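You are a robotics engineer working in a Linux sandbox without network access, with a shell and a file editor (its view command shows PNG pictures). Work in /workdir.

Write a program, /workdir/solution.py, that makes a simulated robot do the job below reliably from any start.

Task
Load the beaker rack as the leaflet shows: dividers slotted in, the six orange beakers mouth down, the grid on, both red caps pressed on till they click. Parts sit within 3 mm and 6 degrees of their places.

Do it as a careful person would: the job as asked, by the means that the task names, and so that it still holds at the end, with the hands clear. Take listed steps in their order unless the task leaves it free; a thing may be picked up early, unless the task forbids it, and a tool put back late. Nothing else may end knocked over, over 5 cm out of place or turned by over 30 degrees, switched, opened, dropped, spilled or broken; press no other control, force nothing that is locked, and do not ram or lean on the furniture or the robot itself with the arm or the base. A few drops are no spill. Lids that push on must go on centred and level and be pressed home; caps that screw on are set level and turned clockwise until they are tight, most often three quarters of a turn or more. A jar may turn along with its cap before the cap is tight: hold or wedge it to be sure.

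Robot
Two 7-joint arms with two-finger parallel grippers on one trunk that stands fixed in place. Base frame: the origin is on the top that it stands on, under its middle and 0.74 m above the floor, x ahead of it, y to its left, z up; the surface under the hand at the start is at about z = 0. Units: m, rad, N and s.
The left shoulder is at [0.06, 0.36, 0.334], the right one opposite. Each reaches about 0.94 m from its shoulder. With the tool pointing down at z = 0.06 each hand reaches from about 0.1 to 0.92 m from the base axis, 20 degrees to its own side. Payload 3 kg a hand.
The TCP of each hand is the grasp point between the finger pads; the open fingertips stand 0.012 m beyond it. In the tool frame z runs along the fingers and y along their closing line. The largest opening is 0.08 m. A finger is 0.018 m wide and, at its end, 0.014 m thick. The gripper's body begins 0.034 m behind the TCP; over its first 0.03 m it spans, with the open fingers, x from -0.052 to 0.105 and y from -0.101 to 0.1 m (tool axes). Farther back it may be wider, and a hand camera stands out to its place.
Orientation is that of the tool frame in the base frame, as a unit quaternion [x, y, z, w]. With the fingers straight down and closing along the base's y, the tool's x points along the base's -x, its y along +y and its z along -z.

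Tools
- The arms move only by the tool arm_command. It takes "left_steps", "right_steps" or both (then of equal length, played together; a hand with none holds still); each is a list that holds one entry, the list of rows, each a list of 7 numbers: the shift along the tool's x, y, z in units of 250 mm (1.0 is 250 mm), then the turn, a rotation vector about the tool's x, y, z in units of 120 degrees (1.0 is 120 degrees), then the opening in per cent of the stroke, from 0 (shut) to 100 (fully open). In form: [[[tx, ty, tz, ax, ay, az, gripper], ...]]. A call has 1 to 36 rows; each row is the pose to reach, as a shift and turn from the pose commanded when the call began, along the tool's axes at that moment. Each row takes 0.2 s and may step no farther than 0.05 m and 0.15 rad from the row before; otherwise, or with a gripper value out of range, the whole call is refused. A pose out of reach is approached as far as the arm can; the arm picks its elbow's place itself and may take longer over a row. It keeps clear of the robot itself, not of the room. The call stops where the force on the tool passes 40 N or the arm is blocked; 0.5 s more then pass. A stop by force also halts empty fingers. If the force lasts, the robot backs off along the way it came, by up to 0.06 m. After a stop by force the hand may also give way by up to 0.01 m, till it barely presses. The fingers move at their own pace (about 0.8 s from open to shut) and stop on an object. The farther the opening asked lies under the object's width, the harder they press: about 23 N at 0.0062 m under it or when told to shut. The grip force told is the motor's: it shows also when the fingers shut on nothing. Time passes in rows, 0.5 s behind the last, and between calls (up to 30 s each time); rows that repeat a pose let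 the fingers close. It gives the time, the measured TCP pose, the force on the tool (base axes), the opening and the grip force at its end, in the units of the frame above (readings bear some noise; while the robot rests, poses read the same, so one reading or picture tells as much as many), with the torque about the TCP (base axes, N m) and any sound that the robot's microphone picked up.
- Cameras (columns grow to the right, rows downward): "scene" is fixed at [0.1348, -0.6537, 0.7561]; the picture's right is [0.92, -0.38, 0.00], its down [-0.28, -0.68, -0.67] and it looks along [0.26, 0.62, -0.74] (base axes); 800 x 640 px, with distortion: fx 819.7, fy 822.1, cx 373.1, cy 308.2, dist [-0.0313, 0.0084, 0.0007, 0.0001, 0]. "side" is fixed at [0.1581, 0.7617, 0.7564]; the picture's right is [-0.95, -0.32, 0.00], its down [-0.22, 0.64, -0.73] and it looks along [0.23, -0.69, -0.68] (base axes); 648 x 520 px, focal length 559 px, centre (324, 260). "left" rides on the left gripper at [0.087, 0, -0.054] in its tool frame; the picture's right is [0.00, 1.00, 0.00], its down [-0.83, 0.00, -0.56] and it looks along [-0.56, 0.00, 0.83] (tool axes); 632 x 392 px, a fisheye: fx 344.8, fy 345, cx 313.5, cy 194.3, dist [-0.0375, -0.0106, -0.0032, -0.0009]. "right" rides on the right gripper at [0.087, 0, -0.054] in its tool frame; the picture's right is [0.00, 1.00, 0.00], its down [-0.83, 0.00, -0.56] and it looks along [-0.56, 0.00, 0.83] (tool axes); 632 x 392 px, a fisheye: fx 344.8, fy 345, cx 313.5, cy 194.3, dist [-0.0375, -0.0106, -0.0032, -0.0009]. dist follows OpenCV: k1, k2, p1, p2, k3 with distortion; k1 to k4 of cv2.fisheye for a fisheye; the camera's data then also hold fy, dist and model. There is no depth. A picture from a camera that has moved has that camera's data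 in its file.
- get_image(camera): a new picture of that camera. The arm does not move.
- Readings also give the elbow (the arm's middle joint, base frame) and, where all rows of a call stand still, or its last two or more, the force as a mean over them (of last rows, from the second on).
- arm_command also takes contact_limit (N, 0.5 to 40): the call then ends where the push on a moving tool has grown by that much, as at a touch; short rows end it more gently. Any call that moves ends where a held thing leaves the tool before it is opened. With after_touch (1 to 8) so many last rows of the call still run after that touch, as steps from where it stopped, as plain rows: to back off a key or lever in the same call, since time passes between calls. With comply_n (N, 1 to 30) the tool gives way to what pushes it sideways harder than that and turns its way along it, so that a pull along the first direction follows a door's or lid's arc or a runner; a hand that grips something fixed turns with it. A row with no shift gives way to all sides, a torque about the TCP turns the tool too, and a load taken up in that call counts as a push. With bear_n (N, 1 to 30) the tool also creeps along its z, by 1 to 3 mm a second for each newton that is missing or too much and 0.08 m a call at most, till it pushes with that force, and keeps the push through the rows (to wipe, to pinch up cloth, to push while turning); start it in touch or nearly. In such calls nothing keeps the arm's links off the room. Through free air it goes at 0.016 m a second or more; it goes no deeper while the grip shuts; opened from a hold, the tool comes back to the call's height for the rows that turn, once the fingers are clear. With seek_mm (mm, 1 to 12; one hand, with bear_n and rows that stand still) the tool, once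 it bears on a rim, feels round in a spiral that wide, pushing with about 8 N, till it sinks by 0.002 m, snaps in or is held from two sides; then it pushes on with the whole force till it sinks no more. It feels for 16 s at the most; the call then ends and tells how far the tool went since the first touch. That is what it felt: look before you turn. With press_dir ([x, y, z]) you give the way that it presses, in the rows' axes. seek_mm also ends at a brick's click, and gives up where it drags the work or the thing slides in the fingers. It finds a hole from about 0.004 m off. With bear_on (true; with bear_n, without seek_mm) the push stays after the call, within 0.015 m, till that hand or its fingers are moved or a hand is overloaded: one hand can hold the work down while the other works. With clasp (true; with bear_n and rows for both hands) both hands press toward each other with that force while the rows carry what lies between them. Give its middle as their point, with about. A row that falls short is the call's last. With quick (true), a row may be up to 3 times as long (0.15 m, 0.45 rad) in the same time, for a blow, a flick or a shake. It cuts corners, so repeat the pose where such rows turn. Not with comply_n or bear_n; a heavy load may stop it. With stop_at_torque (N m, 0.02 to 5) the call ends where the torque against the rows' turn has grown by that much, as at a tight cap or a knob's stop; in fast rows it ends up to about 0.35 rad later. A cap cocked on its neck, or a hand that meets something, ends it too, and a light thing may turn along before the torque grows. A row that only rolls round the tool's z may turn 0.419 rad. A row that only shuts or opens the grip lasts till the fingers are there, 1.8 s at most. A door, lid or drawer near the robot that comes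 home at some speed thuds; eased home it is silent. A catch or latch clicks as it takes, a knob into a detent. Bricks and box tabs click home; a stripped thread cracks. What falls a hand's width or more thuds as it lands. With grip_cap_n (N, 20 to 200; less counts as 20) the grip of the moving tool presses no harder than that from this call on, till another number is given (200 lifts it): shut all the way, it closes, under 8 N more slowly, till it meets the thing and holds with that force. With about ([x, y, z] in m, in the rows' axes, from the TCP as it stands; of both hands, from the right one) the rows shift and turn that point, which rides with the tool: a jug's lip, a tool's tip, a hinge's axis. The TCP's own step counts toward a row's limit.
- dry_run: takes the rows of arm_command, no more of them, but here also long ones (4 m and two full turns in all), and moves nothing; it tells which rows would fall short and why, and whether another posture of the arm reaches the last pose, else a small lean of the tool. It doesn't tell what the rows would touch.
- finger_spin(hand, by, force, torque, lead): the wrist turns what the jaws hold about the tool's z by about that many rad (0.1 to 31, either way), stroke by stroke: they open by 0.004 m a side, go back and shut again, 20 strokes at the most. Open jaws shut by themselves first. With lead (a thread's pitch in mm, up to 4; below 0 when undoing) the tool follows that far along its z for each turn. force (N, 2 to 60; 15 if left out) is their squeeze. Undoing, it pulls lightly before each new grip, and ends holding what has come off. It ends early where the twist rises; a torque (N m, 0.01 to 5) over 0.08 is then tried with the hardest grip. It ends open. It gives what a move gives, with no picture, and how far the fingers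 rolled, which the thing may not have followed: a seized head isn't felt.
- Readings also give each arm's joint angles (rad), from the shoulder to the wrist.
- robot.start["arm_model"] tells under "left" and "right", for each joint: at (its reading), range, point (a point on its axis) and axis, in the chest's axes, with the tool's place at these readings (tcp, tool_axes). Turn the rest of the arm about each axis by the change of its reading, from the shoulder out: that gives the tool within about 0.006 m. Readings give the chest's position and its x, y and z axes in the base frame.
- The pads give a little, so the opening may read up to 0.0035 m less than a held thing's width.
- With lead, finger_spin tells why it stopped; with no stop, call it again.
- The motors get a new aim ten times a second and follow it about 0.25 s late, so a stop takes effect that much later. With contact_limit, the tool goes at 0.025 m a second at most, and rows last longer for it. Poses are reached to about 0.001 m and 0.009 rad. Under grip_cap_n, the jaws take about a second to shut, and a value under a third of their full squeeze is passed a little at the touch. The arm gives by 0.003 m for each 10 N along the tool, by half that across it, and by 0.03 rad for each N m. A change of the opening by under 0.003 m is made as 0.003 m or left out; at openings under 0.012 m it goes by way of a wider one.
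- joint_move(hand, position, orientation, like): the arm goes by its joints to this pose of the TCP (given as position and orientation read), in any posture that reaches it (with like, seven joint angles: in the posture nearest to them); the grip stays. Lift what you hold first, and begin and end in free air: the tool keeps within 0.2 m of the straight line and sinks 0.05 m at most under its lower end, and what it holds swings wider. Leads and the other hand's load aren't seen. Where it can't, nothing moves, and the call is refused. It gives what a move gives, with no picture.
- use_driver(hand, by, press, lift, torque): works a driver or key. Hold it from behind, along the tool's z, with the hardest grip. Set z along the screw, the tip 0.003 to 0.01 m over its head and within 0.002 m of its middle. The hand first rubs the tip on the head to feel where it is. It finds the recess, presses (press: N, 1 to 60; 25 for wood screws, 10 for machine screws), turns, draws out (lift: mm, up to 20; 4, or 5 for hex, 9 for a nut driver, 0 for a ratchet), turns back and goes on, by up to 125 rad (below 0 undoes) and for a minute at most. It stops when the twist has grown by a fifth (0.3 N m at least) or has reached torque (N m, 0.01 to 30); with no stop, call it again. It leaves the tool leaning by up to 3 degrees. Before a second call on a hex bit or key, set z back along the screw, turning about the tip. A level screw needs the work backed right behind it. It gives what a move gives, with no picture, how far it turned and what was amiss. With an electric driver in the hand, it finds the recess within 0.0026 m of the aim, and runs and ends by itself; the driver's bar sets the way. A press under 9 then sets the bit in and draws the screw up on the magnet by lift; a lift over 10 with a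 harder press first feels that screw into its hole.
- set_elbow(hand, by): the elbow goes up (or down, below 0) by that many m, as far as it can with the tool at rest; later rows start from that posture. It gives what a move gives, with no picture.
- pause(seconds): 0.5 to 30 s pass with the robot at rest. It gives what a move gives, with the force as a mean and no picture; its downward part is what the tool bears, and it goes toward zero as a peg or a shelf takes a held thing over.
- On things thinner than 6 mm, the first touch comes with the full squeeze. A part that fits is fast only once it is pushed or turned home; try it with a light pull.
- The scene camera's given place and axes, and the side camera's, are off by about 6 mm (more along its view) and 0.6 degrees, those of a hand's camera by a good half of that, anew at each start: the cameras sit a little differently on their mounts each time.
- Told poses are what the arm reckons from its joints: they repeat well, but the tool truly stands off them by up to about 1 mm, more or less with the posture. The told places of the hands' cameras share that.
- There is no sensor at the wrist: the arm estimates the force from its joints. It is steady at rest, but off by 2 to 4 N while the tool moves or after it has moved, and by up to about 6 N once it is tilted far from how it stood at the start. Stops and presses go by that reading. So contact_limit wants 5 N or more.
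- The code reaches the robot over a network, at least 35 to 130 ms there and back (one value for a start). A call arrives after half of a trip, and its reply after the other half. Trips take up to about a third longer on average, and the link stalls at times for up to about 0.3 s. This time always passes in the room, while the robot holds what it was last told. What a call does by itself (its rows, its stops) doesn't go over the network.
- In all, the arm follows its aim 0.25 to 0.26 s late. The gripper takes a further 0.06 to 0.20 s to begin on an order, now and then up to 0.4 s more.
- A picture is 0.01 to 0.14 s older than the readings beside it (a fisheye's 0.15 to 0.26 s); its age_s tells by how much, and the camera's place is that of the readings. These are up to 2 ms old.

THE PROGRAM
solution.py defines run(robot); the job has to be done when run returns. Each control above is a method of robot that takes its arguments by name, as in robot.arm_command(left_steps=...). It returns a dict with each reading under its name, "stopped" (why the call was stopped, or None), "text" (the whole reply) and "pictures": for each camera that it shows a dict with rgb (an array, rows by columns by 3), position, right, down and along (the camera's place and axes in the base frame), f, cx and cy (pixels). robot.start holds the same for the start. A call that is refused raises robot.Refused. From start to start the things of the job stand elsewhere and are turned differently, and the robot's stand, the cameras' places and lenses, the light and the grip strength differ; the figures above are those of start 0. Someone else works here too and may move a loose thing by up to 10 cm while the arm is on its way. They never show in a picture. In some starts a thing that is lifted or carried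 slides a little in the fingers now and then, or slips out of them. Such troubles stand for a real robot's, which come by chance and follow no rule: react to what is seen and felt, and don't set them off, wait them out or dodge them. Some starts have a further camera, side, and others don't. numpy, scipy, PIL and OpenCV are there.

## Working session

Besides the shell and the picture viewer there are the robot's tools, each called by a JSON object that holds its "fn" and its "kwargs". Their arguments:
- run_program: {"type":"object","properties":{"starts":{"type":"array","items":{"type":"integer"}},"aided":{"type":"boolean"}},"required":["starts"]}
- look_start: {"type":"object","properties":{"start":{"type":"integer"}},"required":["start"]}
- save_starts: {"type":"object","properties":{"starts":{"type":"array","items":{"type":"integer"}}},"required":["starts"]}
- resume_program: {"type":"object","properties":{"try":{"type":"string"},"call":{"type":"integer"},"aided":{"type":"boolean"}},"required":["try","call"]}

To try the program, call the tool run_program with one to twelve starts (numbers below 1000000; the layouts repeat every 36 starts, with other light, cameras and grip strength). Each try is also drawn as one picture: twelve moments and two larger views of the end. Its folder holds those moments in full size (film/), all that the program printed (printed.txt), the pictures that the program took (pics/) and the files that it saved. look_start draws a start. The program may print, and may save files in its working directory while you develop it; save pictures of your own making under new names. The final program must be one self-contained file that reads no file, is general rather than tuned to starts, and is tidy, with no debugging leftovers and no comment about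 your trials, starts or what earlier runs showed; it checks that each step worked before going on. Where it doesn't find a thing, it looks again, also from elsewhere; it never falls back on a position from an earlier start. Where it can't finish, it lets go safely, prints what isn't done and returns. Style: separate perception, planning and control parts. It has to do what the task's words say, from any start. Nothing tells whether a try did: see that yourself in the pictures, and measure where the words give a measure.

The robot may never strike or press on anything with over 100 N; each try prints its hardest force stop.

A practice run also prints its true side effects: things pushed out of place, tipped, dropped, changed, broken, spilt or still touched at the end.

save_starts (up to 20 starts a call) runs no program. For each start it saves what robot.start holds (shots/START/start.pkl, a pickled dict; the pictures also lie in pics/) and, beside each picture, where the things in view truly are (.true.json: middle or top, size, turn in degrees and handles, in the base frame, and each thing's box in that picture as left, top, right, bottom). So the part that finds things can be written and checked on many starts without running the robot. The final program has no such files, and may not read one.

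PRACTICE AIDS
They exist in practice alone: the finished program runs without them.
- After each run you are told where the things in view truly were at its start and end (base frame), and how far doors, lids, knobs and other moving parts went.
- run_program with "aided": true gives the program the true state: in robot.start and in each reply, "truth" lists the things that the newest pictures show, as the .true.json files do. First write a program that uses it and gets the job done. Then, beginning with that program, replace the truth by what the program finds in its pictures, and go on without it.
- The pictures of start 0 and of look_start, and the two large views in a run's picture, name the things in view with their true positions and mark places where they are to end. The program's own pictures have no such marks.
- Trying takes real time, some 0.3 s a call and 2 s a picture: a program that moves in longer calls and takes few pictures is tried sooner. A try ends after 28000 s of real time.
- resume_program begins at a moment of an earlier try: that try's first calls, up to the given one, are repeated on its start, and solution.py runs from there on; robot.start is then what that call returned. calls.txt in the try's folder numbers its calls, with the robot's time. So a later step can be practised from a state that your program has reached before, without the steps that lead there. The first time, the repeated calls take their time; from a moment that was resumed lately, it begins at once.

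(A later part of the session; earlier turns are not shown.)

```bash
cd /workdir; cat src/50_control.py; cat tools/devlog.py tools/build.sh
```

```text
# =============================================================================
# Control
# =============================================================================

ROWS_PER_CALL = 36
ROW_SHIFT = 0.25
ROW_TURN = 120 * DEGREE
TOUCH = 8


class Link:
    """The robot's tools, with the newest readings kept."""

    def __init__(self, robot):
        self.robot = robot
        self.readings = robot.start

    def call(self, tool, **arguments):
        try:
            reply = getattr(self.robot, tool)(**arguments)
        except self.robot.Refused as refusal:
            raise Setback(f"{tool} was refused: {refusal}") from refusal
        if "left_position" in reply:
            self.readings = reply
        return reply


@dataclass(eq=False)
class Load(Thing):
    """A held thing, with its pose in the tool frame."""

    width: float = 0.0
    source: np.ndarray = None   # the pose of the tool when it was taken
    first: Sighting = None      # how the hand's own camera saw it then
    usual: bool = True          # whether it was taken upright and from above
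    refusals: int = 0           # how often it would not go into its place

    @property
    def grip(self):
        return Grip(inverse(self.pose), self.width)


class Hand:
    """One arm with its gripper and camera."""

    def __init__(self, link, side):
        self.link, self.side = link, side
        self.arm = Arm(link.readings, side)
        self.camera = Camera(link.readings["pictures"][side])
        self.asked = STROKE
        self.load = None
        self.clicked = False

    def reading(self, name):
        return self.link.readings[f"{self.side}_{name}"]

    @property
    def pose(self):
        return pose(self.reading("position"), Rotation.from_quat(self.reading("orientation")).as_matrix())

    @property
    def width(self):
        return self.reading("width")

    @property
    def angles(self):
        return np.array(self.reading("joint angles"))

    def check(self, reply, goal):
        """Raise a setback if the load is gone, or the arm ended astray; tell whether a force stopped it."""
        self.clicked |= any(sound in str(reply.get("heard")) for sound in ("snap", "click"))
        if self.load and ("left the tool" in str(reply["stopped"]) or self.width < 0.5 * self.load.width):
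            load, self.load = self.load, None
            raise Loss(Thing(load.shape, self.pose @ load.pose))
        distance, angle = gap(goal, self.pose)
        if not reply["stopped"] and (distance > 0.012 or angle > 0.08):
            raise Setback(f"the {self.side} arm fell short of its aim")
        return bool(reply["stopped"])

    def follow(self, poses, **options):
        """Go through the poses; tell whether the arm was stopped on the way."""
        poses = list(poses)
        while poses:
            rows, local = [], inverse(self.pose)
            while poses and len(rows) < ROWS_PER_CALL:
                step = untwist(local @ poses[0])
                if np.linalg.norm(step[3:]) > 2.9:
                    break
                rows.append([*step[:3] / ROW_SHIFT, *step[3:] / ROW_TURN, 100 * self.asked / STROKE])
                goal = poses.pop(0)
            steps = {f"{self.side}_steps": [np.array(rows).tolist()]}
            if self.check(self.link.call("arm_command", **steps, **options), goal):
                return True
        return False

    def move(self, poses):
        """Go through the poses in free air, and come to rest."""
        if self.follow([*poses, poses[-1], poses[-1]]):
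            raise Setback(f"the {self.side} arm met something")

    def slide(self, goal, stride=0.025):
        self.move(line(self.pose, goal, stride))

    def swing(self, angles):
        """Go by the joints to a posture."""
        goal = self.arm.forward(np.array([angles]))[0][0]
        orientation = Rotation.from_matrix(goal[:3, :3]).as_quat()
        reply = self.link.call("joint_move", hand=self.side, position=goal[:3, 3].tolist(),
                               orientation=orientation.tolist(), like=angles.tolist())
        if self.check(reply, goal):
            raise Setback(f"the {self.side} arm met something")

    def feel(self, goal, limit=TOUCH, stride=0.01):
        """Go slowly toward the goal; tell whether something was touched on the way."""
        return self.follow([*line(self.pose, goal, stride), goal, goal], contact_limit=limit)

    def grip(self, opening):
        self.asked = opening
        self.follow([self.pose] * 3)

    def release(self, opening):
        self.load = None
        self.grip(opening)

    def snap(self):
        """A picture from the hand's camera, with the camera's pose as the tool's readings give it."""
        picture = self.link.call("get_image", camera=self.side)["pictures"][self.side]
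        axes = np.array([picture["right"], picture["down"], picture["along"]]).T
        turned = Rotation.from_matrix(axes @ CAMERA_MOUNT[:3, :3].T).as_matrix()
        return View(self.camera, picture["rgb"], pose(self.reading("position"), turned), self.width)

    def held(self):
        """The load where it now is."""
        return Thing(self.load.shape, self.pose @ self.load.pose)

    def solids(self, margin):
        return self.arm.solids(self.angles, self.width, margin) + (self.held().solids if self.load else [])


class Pilot:
    """Moves the hands about over the bench, clear of its things and of each other."""

    def __init__(self, hands, bench):
        self.hands, self.bench = hands, bench

    def other(self, hand):
        return self.hands[opposite(hand.side)]

    def airspace(self, hand):
        other = self.other(hand)
        obstacles = [slab(self.bench.height()), *self.bench.tall(), *other.solids(ARM_MARGIN * self.parked(other))]
        return Space(hand.arm, obstacles, max(hand.width, hand.asked), hand.load.solids if hand.load else [])

    def travel(self, hand, goal):
        """An empty hand goes by its joints, a loaded one gently by rows."""
        route = self.airspace(hand).route(hand.angles, goal)
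        if route is None:
            raise Setback(f"the {hand.side} hand has no clear way")
        if hand.load:
            hand.move([*hand.arm.forward(hand.arm.sweep([hand.angles, *route]))[0]])
        for angles in route[-1:] if hand.load else route:
            if np.abs(angles - hand.angles).max() > (0.5 if hand.load else 0.02):
                hand.swing(angles)

    @staticmethod
    def parked(hand):
        return gap(hand.pose, parking(hand.arm))[0] < 0.02

    def park(self, hand):
        if not self.parked(hand):
            self.withdraw(hand)
            self.travel(hand, parking(hand.arm))

    def above(self, hand, tool, load=None):
        """The pose from which the hand comes down to this pose of its tool."""
        load = load or hand.load
        return hovering(tool, Space(hand.arm, [], STROKE, load.solids if load else []).skin, self.bench.height())

    def withdraw(self, hand):
        """Rise from among the things."""
        skin, height = self.airspace(hand).skin, self.bench.height()
        if lowest(hand.pose, skin) < height + HEADROOM - 0.005:
            start, top = hand.pose, hovering(hand.pose, skin, height)
            middle = backed_off(start, BACK_OFF)
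            hand.move(line(start, middle, 0.008) + line(middle, top, 0.02))

    def look_from(self, hand, tool):
        self.travel(hand, tool)
        hand.move([hand.pose])
        return hand.snap()

    def look_at(self, hand, points, blockers, distance, count, taken=(), aside=False):
        """Views of the points from several directions."""
        options = vantages(self.airspace(hand), points.mean(0), distance, aside)
        if not len(options):
            return []
        blockers = blockers + self.other(hand).solids(0)
        return [self.look_from(hand, tool)
                for tool in viewpoints(options, hand.arm, hand.camera, points, blockers, count, taken)]

    def onlooker(self, target, distance):
        """The hand that has the most places to look at the target from, with the other one parked."""
        around = [slab(self.bench.height()), *self.bench.tall()]
        hand = max(self.hands.values(),
                   key=lambda hand: len(vantages(Space(hand.arm, around), target, distance)) * (1.5 - self.parked(hand) / 2))
        self.park(self.other(hand))
        self.withdraw(hand)
        hand.asked = STROKE
        hand.move([hand.pose])
        return hand


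# ---- development wrapper: records the calls of a try -------------------------
_real_run = run
_NOTES = []
np.set_printoptions(precision=1, suppress=True, linewidth=200)


def tw(matrix):
    return "[" + " ".join("%.1f" % v for v in untwist(matrix) * np.repeat([1e3, 57.3], 3)) + "]"


def between(first, second, frame=None):
    frame = first if frame is None else frame
    return tw(inverse(frame) @ second @ inverse(first) @ frame)


def extra(reply):
    usual = ("left", "right", "chest", "time", "pictures", "truth", "text")
    return {k: str(v)[11:62] if k == "stopped" else v for k, v in reply.items() if not k.startswith(usual + ("stopped in",)) and v is not None}


def note(*items):
    def show(t):
        if isinstance(t, Thing):
            return "%s(%.4f %.4f %.4f y%.1f l%.1f s%.2f)" % (t.shape.name, *t.pose[:3, 3], np.degrees(heading(t.pose)), np.degrees(lean(t.pose)), t.support)
        return "%.4g" % t if isinstance(t, float) else str(t)
    _NOTES.append("#%d " % (len(REC.log) - 1) + " ".join(map(show, items)))


class _Recorder:
    def __init__(self, robot):
        self._robot, self.start, self.Refused, self.log = robot, robot.start, robot.Refused, []
        self.log.append(("start", {}, self._slim(robot.start)))
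        globals()["REC"] = self

    def _slim(self, reply):
        out = {k: v for k, v in reply.items() if k != "pictures"}
        out["pictures"] = {c: {k: v for k, v in p.items() if k != "rgb"} for c, p in reply.get("pictures", {}).items()}
        if "truth" in reply:
            self.truth = reply["truth"]
        return out

    def __getattr__(self, name):
        def call(**kw):
            try:
                reply = getattr(self._robot, name)(**kw)
            except self._robot.Refused as e:
                self.log.append((name, kw, {"refused": str(e)}))
                note("REFUSED", str(e)[:200])
                raise
            self.log.append((name, kw, self._slim(reply)))
            if name != "get_image" and extra(reply):
                note("    >", extra(reply))
            return reply
        return call


def run(robot):
    import pickle, traceback
    rec = _Recorder(robot)
    try:
        _real_run(rec)
    except Exception:
        note(traceback.format_exc())
        raise
    finally:
        pickle.dump(rec.log, open("log.pkl", "wb"))
        open("notes.txt", "w").write("\n".join(_NOTES) + "\n")


# ---- forced drops, to practise the recoveries ----------------------------------
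DROPS = {}   # shape name -> chance per carry
#DROPS#
_follow = Hand.follow
_STATE = {"rng": None, "load": None, "rows": None, "count": {}}


def _dropping(self, poses, **options):
    poses = list(poses)
    if _STATE["rng"] is None:
        _STATE["rng"] = np.random.default_rng(int(1e4 * abs(sum(REC.start["left_position"]) + 7 * sum(REC.start["right_position"]))) + int(REC.start["pictures"]["left"]["rgb"].sum()))
    rng = _STATE["rng"]
    if self.load is not None and self.load is not _STATE["load"] and self.asked == 0:
        name = self.load.shape.name
        _STATE["load"] = self.load
        fresh = self.load.usual and _STATE["count"].get(name, 0) < 1
        _STATE["rows"] = int(rng.integers(4, 26)) if fresh and rng.random() < DROPS.get(name, 0) else None
    if self.load is None or _STATE["rows"] is None or options:
        return _follow(self, poses, **options)
    k = _STATE["rows"]
    if k >= len(poses):
        _STATE["rows"] -= len(poses)
        return _follow(self, poses, **options)
    _STATE["rows"] = None
    load = self.load
    _STATE["count"][load.shape.name] = 1
    local, part = inverse(self.pose), poses[:min(k + 3, 34)]
    rows = [[*untwist(local @ p)[:3] / ROW_SHIFT, *untwist(local @ p)[3:] / ROW_TURN, 0 if i < len(part) - 3 else min(100, 100 * (self.width + 0.01) / STROKE)] for i, p in enumerate(part)]
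    self.link.call("arm_command", **{f"{self.side}_steps": [np.array(rows).tolist()]})
    note("FORCED DROP", load.shape.name, self.pose[:3, 3] * 1000)
    self.load = None
    raise Loss(Thing(load.shape, self.pose @ load.pose))


Hand.follow = _dropping
#!/bin/bash
# build.sh [dev] [job file]: joins src/ into solution.py
cd /workdir
JOB=${2:-src/60_job.py}
{ for f in src/[0-5]*.py; do cat $f; printf '\n\n'; done; cat $JOB; } > tmp/joined.py
grep -v '#DEV$' tmp/joined.py > lib_built.py
if [ "$1" = dev ]; then cat tmp/joined.py tools/devlog.py | sed "s/^#DROPS#/${DROPS:-}/" > solution.py; else cp lib_built.py solution.py; fi
python3 -c "import ast;ast.parse(open('solution.py').read());ast.parse(open('lib_built.py').read())"
```

```bash
cd /workdir; cat src/60_job.py; cat tmp/t7.py tmp/t8.py
```

```text
# =============================================================================
# The job
# =============================================================================

SETBACKS_PER_KIND = 14
FAR, CLOSE = 0.32, 0.22
SEARCH_HEIGHT = 0.19
TOUR = [(x, y, 0) for x in (0.2, 0.45) for y in (-0.3, 0, 0.3)]
SLIDING = (0.003, 0.0005, 0.006, 0.005, 0.05, 0.01)
ASKEW = (0.008, 0.002, 0.01, 0.06, 0.12, 0.04)
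SEAT_SHIFT, SEAT_RISE = 0.002, 0.003


class Job:
    """The steps of the job, each with its check."""

    def __init__(self, robot):
        link = Link(robot)
        self.hands = {side: Hand(link, side) for side in SIDES}
        arms = {side: hand.arm for side, hand in self.hands.items()}
        self.bench = Bench(fixed_solids([arm.shoulder for arm in arms.values()]))
        self.pilot = Pilot(self.hands, self.bench)
        self.planner = Planner(arms, self.bench)
        self.lost = {}          # for each shape, where one of its things was last known
        self.unclicked = 0
        self.attempt = None     # the arm and the pose of its tool in the step under way

    def run(self):
        self.persist(self.survey, 2)
        for shape in ORDER:
            self.persist(lambda: self.load(shape), SETBACKS_PER_KIND)
        self.persist(self.finish, 3)

    def persist(self, step, patience):
        """Do the step, and begin it again after setbacks."""
        for _ in range(patience + 1):
            try:
                return step()
            except Loss as loss:
                self.lose(loss.thing)
                reason = loss
            except Setback as setback:
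                if self.attempt:
                    self.planner.shun(*self.attempt)
                reason = setback
            note("SETBACK", reason, *[h.pose[:3, 3] * 1000 for h in self.hands.values() if not self.pilot.parked(h)])  #DEV
            self.attempt = None
        raise GiveUp(reason)

    def lose(self, thing):
        self.bench.replace(thing)
        self.lost[thing.shape] = thing.middle * (1, 1, 0)

    def load(self, shape):
        """Bring all things of a shape into their places."""
        while self.bench.vacant(shape):
            self.regain()
            holder = next((hand for hand in self.hands.values() if hand.load), None)
            if holder:
                self.deliver(holder)
            elif self.bench.missing(shape) > 0:
                self.search(shape)
            else:
                self.fetch(shape)
            self.attempt = None

    def regain(self):
        """Bring both hands into free air, wherever the last step left them."""
        for hand in self.hands.values():
            if not hand.load and hand.asked < hand.width:
                hand.grip(min(STROKE, hand.width + 0.008))
            self.pilot.withdraw(hand)

    def finish(self):
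        self.regain()
        for hand in self.hands.values():
            self.pilot.park(hand)

    def let_go(self):
        """Bring what is held back to where it was taken, and clear the bench."""
        for hand in self.hands.values():
            if hand.load:
                self.pilot.withdraw(hand)
                self.pilot.travel(hand, self.pilot.above(hand, hand.load.source))
                hand.feel(hand.load.source)
                hand.release(min(STROKE, hand.width + 0.01))
        self.finish()

    # ---- finding things ---------------------------------------------------------

    def survey(self):
        """Find the table, the rack and the parts, and calibrate both cameras on the rack."""
        bench, pilot, views = self.bench, self.pilot, []
        for hand in self.hands.values():
            hand.slide(shift(z=max(0, 0.36 - hand.pose[2, 3])) @ hand.pose)
        for hand in self.hands.values():
            pilot.park(pilot.other(hand))
            y = 0.2 * np.sign(hand.arm.shoulder[1])
            views += [pilot.look_from(hand, gaze((x, y, 0), 0, 30 * DEGREE, 0.45)) for x in (0.46, 0.27)]
        bench.read_table(views)
        bench.unknown_height = 0
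        bench.rack = bench.guess_rack(views)
        if bench.rack is None:
            raise Setback("the rack is not in sight")
        for hand in reversed(self.hands.values()):
            self.calibrate(hand)
        bench.read_table(views)
        for shape in ORDER:
            bench.read_upright(shape, views)
        bench.read_bare(views)
        note("survey", *bench.things(), len(bench.bare), len(bench.leaflets))  #DEV

    def calibrate(self, hand):
        bench, pilot = self.bench, self.pilot
        pilot.park(pilot.other(hand))
        options = vantages(pilot.airspace(hand), bench.rack.pose[:3, 3] + 0.02 * Z, 0.24)
        views = []
        for count in (6, 4, 4) if len(options) else ():
            chosen = spread_out(options, hand.arm, count)
            options = options[[not (option == chosen).all((1, 2)).any() for option in options]]
            views += [pilot.look_from(hand, tool) for tool in chosen]
            rack = calibrate(hand.camera, views, bench.rack)
            if rack:
                bench.rack = rack
                note("cal", hand.side, bench.rack, between(CAMERA_MOUNT, hand.camera.mount), len(views))  #DEV
                return
        raise Setback(f"the {hand.side} camera cannot be calibrated on the rack")

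    def review(self, views):
        """Keep up with beakers and caps that have been moved."""
        for thing in self.bench.forget_moved(views):
            note("moved", thing)  #DEV
            self.lose(thing)
        for shape in (BEAKER, CAP):
            if shape in self.lost and not any(hand.load for hand in self.hands.values()):
                self.bench.read_upright(shape, views)

    def search(self, shape):
        """Look for missing things: first where one was last known, then all over the table."""
        bench, pilot = self.bench, self.pilot
        first = self.lost.get(shape, bench.rack.middle)
        others = sorted([bench.rack.middle, *np.array(TOUR)], key=lambda spot: np.linalg.norm(spot - first))
        for spot in [first, *others]:
            spot = np.clip(spot, (0.15, -0.4, 0.03), (0.5, 0.45, 0.03))
            bench.unknown_height = SEARCH_HEIGHT
            hand = pilot.onlooker(spot, FAR)
            points = spot + np.c_[circle(0.09), np.zeros(40)]
            views = pilot.look_at(hand, points, bench.solids(), FAR, 4)
            bench.unknown_height = 0
            if not views:
                continue
            bench.read_rack(views)
            self.review(views)
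            bench.read_upright(shape, views)
            if bench.missing(shape) > 0:
                self.pursue(shape, views, np.clip(rectangle(0.25, 0.25, *spot[:2]), bench.table.min(0), bench.table.max(0)))
            note("search", spot, *bench.lying(shape))  #DEV
            if bench.missing(shape) <= 0:
                return
        raise GiveUp(f"a {shape.name} is nowhere to be seen")

    def pursue(self, shape, views, outline):
        """Go close to whatever may be a missing thing, and take it in if it is one."""
        bench, pilot = self.bench, self.pilot
        for guess in bench.suspects(shape, views, outline):
            rough = settle(guess, views, bench.solids())
            note("suspect", guess, rough, rough.count)  #DEV
            if bench.missing(shape) > 0 and (guess.support > 0.5 or plain(rough, 0.4)):
                guess = rough if plain(rough) else guess
                bench.unknown_height = guess.skin[:, 2].max()
                close = pilot.look_at(pilot.onlooker(guess.middle, CLOSE), guess.skin, bench.solids(), CLOSE, 3)
                bench.unknown_height = 0
                seen = settle(guess, close + views * (not shape.round), bench.solids())
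                note("  close", seen, seen.count)  #DEV
                bench.admit([seen])

    def find_rack(self, hand):
        """Find the rack anew after it has been moved."""
        bench = self.bench
        views = self.pilot.look_at(hand, bench.rack.skin, bench.tall(), FAR, 3)
        before = bench.rack
        for guess in [before, *bench.plan(views, 0.005).candidates(RACK, turns(RACK), 0.1, 2)]:
            yaw = wrap(heading(guess.pose) - heading(before.pose), math.pi)
            guess = Thing(RACK, pose(guess.pose[:3, 3] * (1, 1, 0)) @ turn(Z, heading(before.pose) + yaw) @ shift(z=0.002))
            bench.rack = guess
            bench.rack = locate(guess, views, (0.025, 0.025, 0.003, 0.03, 0.03, 0.15), bench.solids(guess))
            if plain(bench.rack, 0.6):
                return
        bench.rack = before
        raise Setback("the rack is not where it was")

    # ---- taking things ----------------------------------------------------------

    def fetch(self, shape):
        bench, pilot = self.bench, self.pilot
        move = self.planner.next_move(shape)
        if move is None:
            raise GiveUp(f"no hand can take the {shape.name} where it lies")
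        thing, grip, hand = move.take.thing, move.take.grip, self.hands[move.take.side]
        load = Load(shape, inverse(grip.tool), width=grip.width, usual=grip in usual_grips(shape))
        self.attempt = hand.side, thing.pose @ move.take.tool
        top = pilot.above(hand, thing.pose @ move.take.tool, load)
        pilot.park(pilot.other(hand))
        hand.grip(STROKE)
        views = pilot.look_at(hand, thing.skin, bench.solids(thing), CLOSE, 1, [top])
        views.append(pilot.look_from(hand, top))
        seen = locate(thing, views, ROUGH, bench.solids(thing))
        note("pick", hand.side, seen, "moved", between(thing.pose, seen.pose), "grip", tw(grip.tool), round(move.mark, 2), "place" if move.place else "partner" if move.partner else "relay")  #DEV
        if not plain(seen):
            raise Loss(thing)
        bench.replace(thing, seen)
        known = list(bench.loose)
        self.review(views)
        if bench.loose != known:
            return

        tool = seen.pose @ move.take.tool
        hand.grip(grip.taking)
        for goal in (backed_off(tool, BACK_OFF), backed_off(tool, -0.0015 * grip.graze)):
            if hand.feel(goal) and not (grip.graze and gap(hand.pose, tool)[0] < 0.003):
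                self.confirm(hand, seen)
                raise Setback(f"the fingers met something on their way to the {shape.name}")
            self.confirm(hand, seen)
        hand.grip(0)
        note("gripped", hand.width, hand.reading("finger_force"))  #DEV
        if not -0.0045 < hand.width - grip.width < 0.003 or hand.width < grip.width / 2:
            self.planner.shun(*self.attempt)
            raise Loss(seen)
        load.source = hand.pose
        hand.load = load
        bench.replace(seen)
        if shape not in DIVIDERS:
            load.first = in_hand(load, [hand.snap()], hand.pose, SLIDING)
        pilot.withdraw(hand)

    def confirm(self, hand, thing):
        """Make sure that the thing has stayed where it is being reached for."""
        seen = locate(thing, [hand.snap()], NEAR, self.bench.solids(thing))
        note("  confirm", seen.count, round(seen.support, 2), between(thing.pose, seen.pose))  #DEV
        if seen.count >= 20 and seen.support < 0.45:
            raise Loss(thing)

    # ---- leaving things ---------------------------------------------------------

    def deliver(self, hand):
        planner, load = self.planner, hand.load
        grip = load.grip
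        takes = [Take(hand.side, hand.held(), grip)]
        direct = load.usual and load.refusals < 3
        move = (planner.seating(takes) if direct else None) or planner.roundabout(takes)
        if move is None:
            self.put_back(hand)
            return
        self.attempt = hand.side, move.goal @ grip.tool
        if move.place:
            self.seat(hand, move)
        elif move.partner:
            self.hand_over(hand, move)
        else:
            self.set_down(hand, move.goal @ grip.tool, Thing(load.shape, resting(move.goal)))

    def put_back(self, hand):
        source, load = hand.load.source, hand.load
        self.attempt = hand.side, source
        self.set_down(hand, source, Thing(load.shape, source @ load.pose))
        raise Setback(f"the {load.shape.name} can be brought nowhere as it is held")

    def set_down(self, hand, tool, left):
        """Leave the load at this pose of the tool, where it is expected to come to rest as `left`."""
        pilot, width = self.pilot, hand.load.width
        pilot.park(pilot.other(hand))
        pilot.travel(hand, pilot.above(hand, tool))
        note("set down", hand.side, left, tw(tool))  #DEV
        if hand.feel(backed_off(tool, BACK_OFF)) or hand.feel(tool, stride=0.004) and gap(hand.pose, tool)[0] > 0.012:
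            raise Setback(f"the {left.shape.name} met something on its way down")
        hand.release(min(STROKE, width + 0.018))
        self.bench.loose.append(left)
        pilot.withdraw(hand)

    def measure(self, hand, with_rack):
        """Let the other hand's camera tell how the load sits in the fingers, and where the rack is."""
        bench, pilot, helper = self.bench, self.pilot, self.pilot.other(hand)
        helper.grip(STROKE)
        views = pilot.look_at(helper, hand.held().skin, bench.tall(), CLOSE, 3, aside=True)
        blockers = hand.arm.solids(hand.angles, hand.width, 0.001)
        seen = in_hand(hand.load, views, hand.pose, ASKEW, blockers + bench.solids())
        note("measured", len(views), seen.count, round(seen.support, 2), between(hand.load.pose, seen.pose, np.eye(4)))  #DEV
        if plain(seen):
            hand.load.pose = seen.pose
            hand.load.first = None
        return plain(seen) and (not with_rack or bench.read_rack(views, hand.solids(0.003)))

    def hand_over(self, hand, move):
        pilot, taker, grip, shape = self.pilot, self.pilot.other(hand), move.partner, hand.load.shape
        pilot.park(taker)
        pilot.travel(hand, move.goal @ inverse(hand.load.pose))
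        note("handover", hand.side, tw(move.goal), tw(grip.tool))  #DEV
        if not self.measure(hand, False):
            raise Setback(f"the held {shape.name} cannot be made out")
        hand.slide(move.goal @ inverse(hand.load.pose))
        tool = hand.held().pose @ grip.tool
        taker.grip(grip.taking)
        pilot.travel(taker, tool @ shift(z=-0.06))
        touched = taker.feel(tool)
        if not touched:
            taker.grip(0)
        if touched or not grip.width / 2 < taker.width < grip.width + 0.003:
            taker.grip(grip.taking)
            taker.slide(tool @ shift(z=-0.06))
            raise Setback(f"the other hand missed the {shape.name}")
        source = hand.load.source @ hand.load.pose @ grip.tool
        hand.release(min(STROKE, hand.width + 0.016))
        taker.load = Load(shape, inverse(grip.tool), width=grip.width, source=source)
        hand.slide(hand.pose @ shift(z=-0.05), 0.01)
        pilot.park(hand)

    def seat(self, hand, move):
        """Put the load into its place in the rack."""
        bench, pilot, load, place = self.bench, self.pilot, hand.load, move.place
        seat = inverse(bench.rack.pose) @ move.goal
        mouth = place.mouth - place.pose[2, 3]

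        def tool(height):
            return bench.rack.pose @ shift(z=height) @ seat @ inverse(load.pose)

        pilot.park(pilot.other(hand))
        pilot.travel(hand, pilot.above(hand, tool(0)))
        measured = (load.refusals or not load.usual) and self.measure(hand, True)
        pilot.park(pilot.other(hand))
        views = []
        if not measured and not self.sight(hand, views):
            self.find_rack(hand)
            return
        if hand.feel(tool(mouth + 0.01)):
            load.refusals += 1
            raise Setback(f"the {load.shape.name} met something over the rack")
        if not measured:
            self.sight(hand, views)
        for _ in range(2):
            hand.slide(tool(mouth + 0.006))
        hand.clicked = False
        touched = hand.feel(tool(0.001 if place.shape is BEAKER else -0.002), stride=0.003)
        height = (inverse(bench.rack.pose @ seat) @ hand.held().pose)[2, 3]
        note("inserted", hand.side, touched, between(tool(0), hand.pose, bench.rack.pose @ pose((inverse(bench.rack.pose) @ tool(0))[:3, 3])), hand.reading("ft_force"))  #DEV
        if height > 0.009:
            load.refusals += 1
            raise Setback(f"the {load.shape.name} does not go in")
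        if place.shape is CAP:
            self.click(hand, tool(-0.015))
        hand.release(load.grip.leaving)
        bench.seated[place] = place.pose
        self.attempt = None
        pilot.withdraw(hand)
        if place.shape is CAP and not hand.clicked:
            self.press(hand, place)
        self.inspect(hand, place)

    def sight(self, hand, views):
        """Bring the rack and the load's seat in the fingers up to date from the hand's own camera."""
        load, view = hand.load, hand.snap()
        views.append(view)
        if load.first and plain(load.first, 0.7):
            now = in_hand(load.first, [view], view.tool, SLIDING)
            note("  load", now.count, round(now.support, 2), between(load.first.pose, now.pose, pose(load.pose[:3, 3])))  #DEV
            if plain(now, 0.7):
                load.pose, load.first = now.pose @ inverse(load.first.pose) @ load.pose, now
        view.hand += placed(grown(load.solids, 0.002), view.tool)
        return self.bench.read_rack(views)

    def press(self, hand, place):
        """Press a cap home with the shut fingertips."""
        hand.grip(0)
        top = apply(self.bench.part(place).pose, CAP_HEIGHT * Z)
        tool = pose(top, hand.pose[:3, :3]) @ shift(z=-FINGERTIP)
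        if not hand.feel(shift(z=0.012) @ tool):
            self.click(hand, shift(z=-0.012) @ tool)
        self.pilot.withdraw(hand)

    @staticmethod
    def click(hand, goal):
        """Push toward the goal, harder each time, until something clicks."""
        for force in (20, 30, 38):
            if not hand.clicked:
                hand.feel(goal, force, 0.001)

    def inspect(self, hand, newest):
        """Check the newest part, and those of its kind before it; what sits badly is loose again."""
        bench, clicked = self.bench, hand.clicked
        hand.grip(STROKE)
        views = [hand.snap()]
        views += self.pilot.look_at(hand, bench.part(newest).skin, bench.solids(newest), CLOSE, 2, [hand.pose])
        if not bench.read_rack(views):
            self.find_rack(hand)
        for place in [place for place in bench.seated if place.shape is newest.shape]:
            seen, error = bench.read_seat(place, views)
            note("  placed" if place is newest else "    other", seen.count, round(seen.support, 2), error * np.repeat([1e3, 57.3], 3))  #DEV
            allowed = 1 if place is newest else 1.35
            if place.shape is CAP and (clicked or place is not newest):
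                continue
            if not plain(seen) and place is newest:
                del bench.seated[place]
                raise Loss(seen)
            if place.shape is CAP:
                self.unclicked += 1
            elif plain(seen) and max(np.hypot(*error[:2]) / SEAT_SHIFT, abs(error[2]) / SEAT_RISE) > allowed:
                del bench.seated[place]
                bench.loose.append(seen)
                raise Setback(f"a {place.shape.name} does not sit in its place")
            elif plain(seen):
                bench.seated[place] = inverse(bench.rack.pose) @ seen.pose

    def undone(self):
        """What is left to do, in words."""
        left = [f"{len(self.bench.vacant(shape))} x {shape.name} not in place" for shape in ORDER if self.bench.vacant(shape)]
        return left + [f"{self.unclicked} x cap on its pin without a click"] * (self.unclicked > 0)


def run(robot):
    job = Job(robot)
    try:
        job.run()
    except GiveUp as reason:
        print(f"Stopped: {reason}.")
        with contextlib.suppress(GiveUp):
            job.persist(job.let_go, 2)
    print("Not done: " + "; ".join(job.undone()) if job.undone() else "The rack is loaded.")
import sys,time; sys.path.insert(0,'tools')
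from data import *
from lib_built import *
np.set_printoptions(precision=3,suppress=True)
OUT=pickle.load(open('tmp/cal.pkl','rb'))
def bench(s):
    V=views(f'007_start{s}'); S=[v for side in SIDES for v in [w for w in V if w.side==side][:2]]
    st=log(f'007_start{s}')[0][2]; arms={k:Arm(st,k) for k in SIDES}
    b=Bench(fixed_solids([a.shoulder for a in arms.values()]))
    for v in S: v.camera.mount=OUT[s,v.side][0]
    b.rack=Thing(RACK,OUT[s,'left'][1]); b.read_table(S); b.unknown_height=0
    for sh in ORDER: b.read_upright(sh,S)
    b.read_bare(S)
    return b,arms
if __name__=='__main__':
  for s in [int(a) for a in sys.argv[1:]]:
    t0=time.time(); b,arms=bench(s); t1=time.time()
    out=[]; P=Planner(arms,b)
    for shape in ORDER:
        while b.vacant(shape) and len(out)<18:
            t=P.next_move(shape) if b.lying(shape) else None
            if t is None: out.append('NONE '+shape.name+str([x.middle for x in b.lying(shape)])); b.seated.update({p:p.pose for p in b.vacant(shape)}); b.loose=[x for x in b.loose if x.shape is not shape]; break
            g=t.take.grip.tool; out.append('%s%s%.0f/%.0f %.1f'%(t.take.side[0].upper(),shape.name[0],g[0,3]*1e3,np.degrees(np.arcsin(g[2,0])),t.mark))
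            b.replace(t.take.thing)
            if t.place: b.seated[t.place]=t.place.pose
            else: out[-1]+=' RELAY%s'%t.goal[:2,3]; b.loose.append(Thing(shape,resting(t.goal)))
    print(s,len(b.bare),'|'.join(out),'%.0fs %.0fs'%(t1-t0,time.time()-t1),flush=True)
from t7 import *
for s in (8,15,0):
    b,arms=bench(s); P=Planner(arms,b)
    for t in b.lying(BEAKER)+b.lying(CAP):
        T=P.takes([t],usual_grips(t.shape))
        print(s,t.middle[:2],' '.join('%s%.0f:%.1f'%(k.side[0],np.degrees(np.arcsin(k.grip.tool[2,0])),k.mark) for k in T))
```

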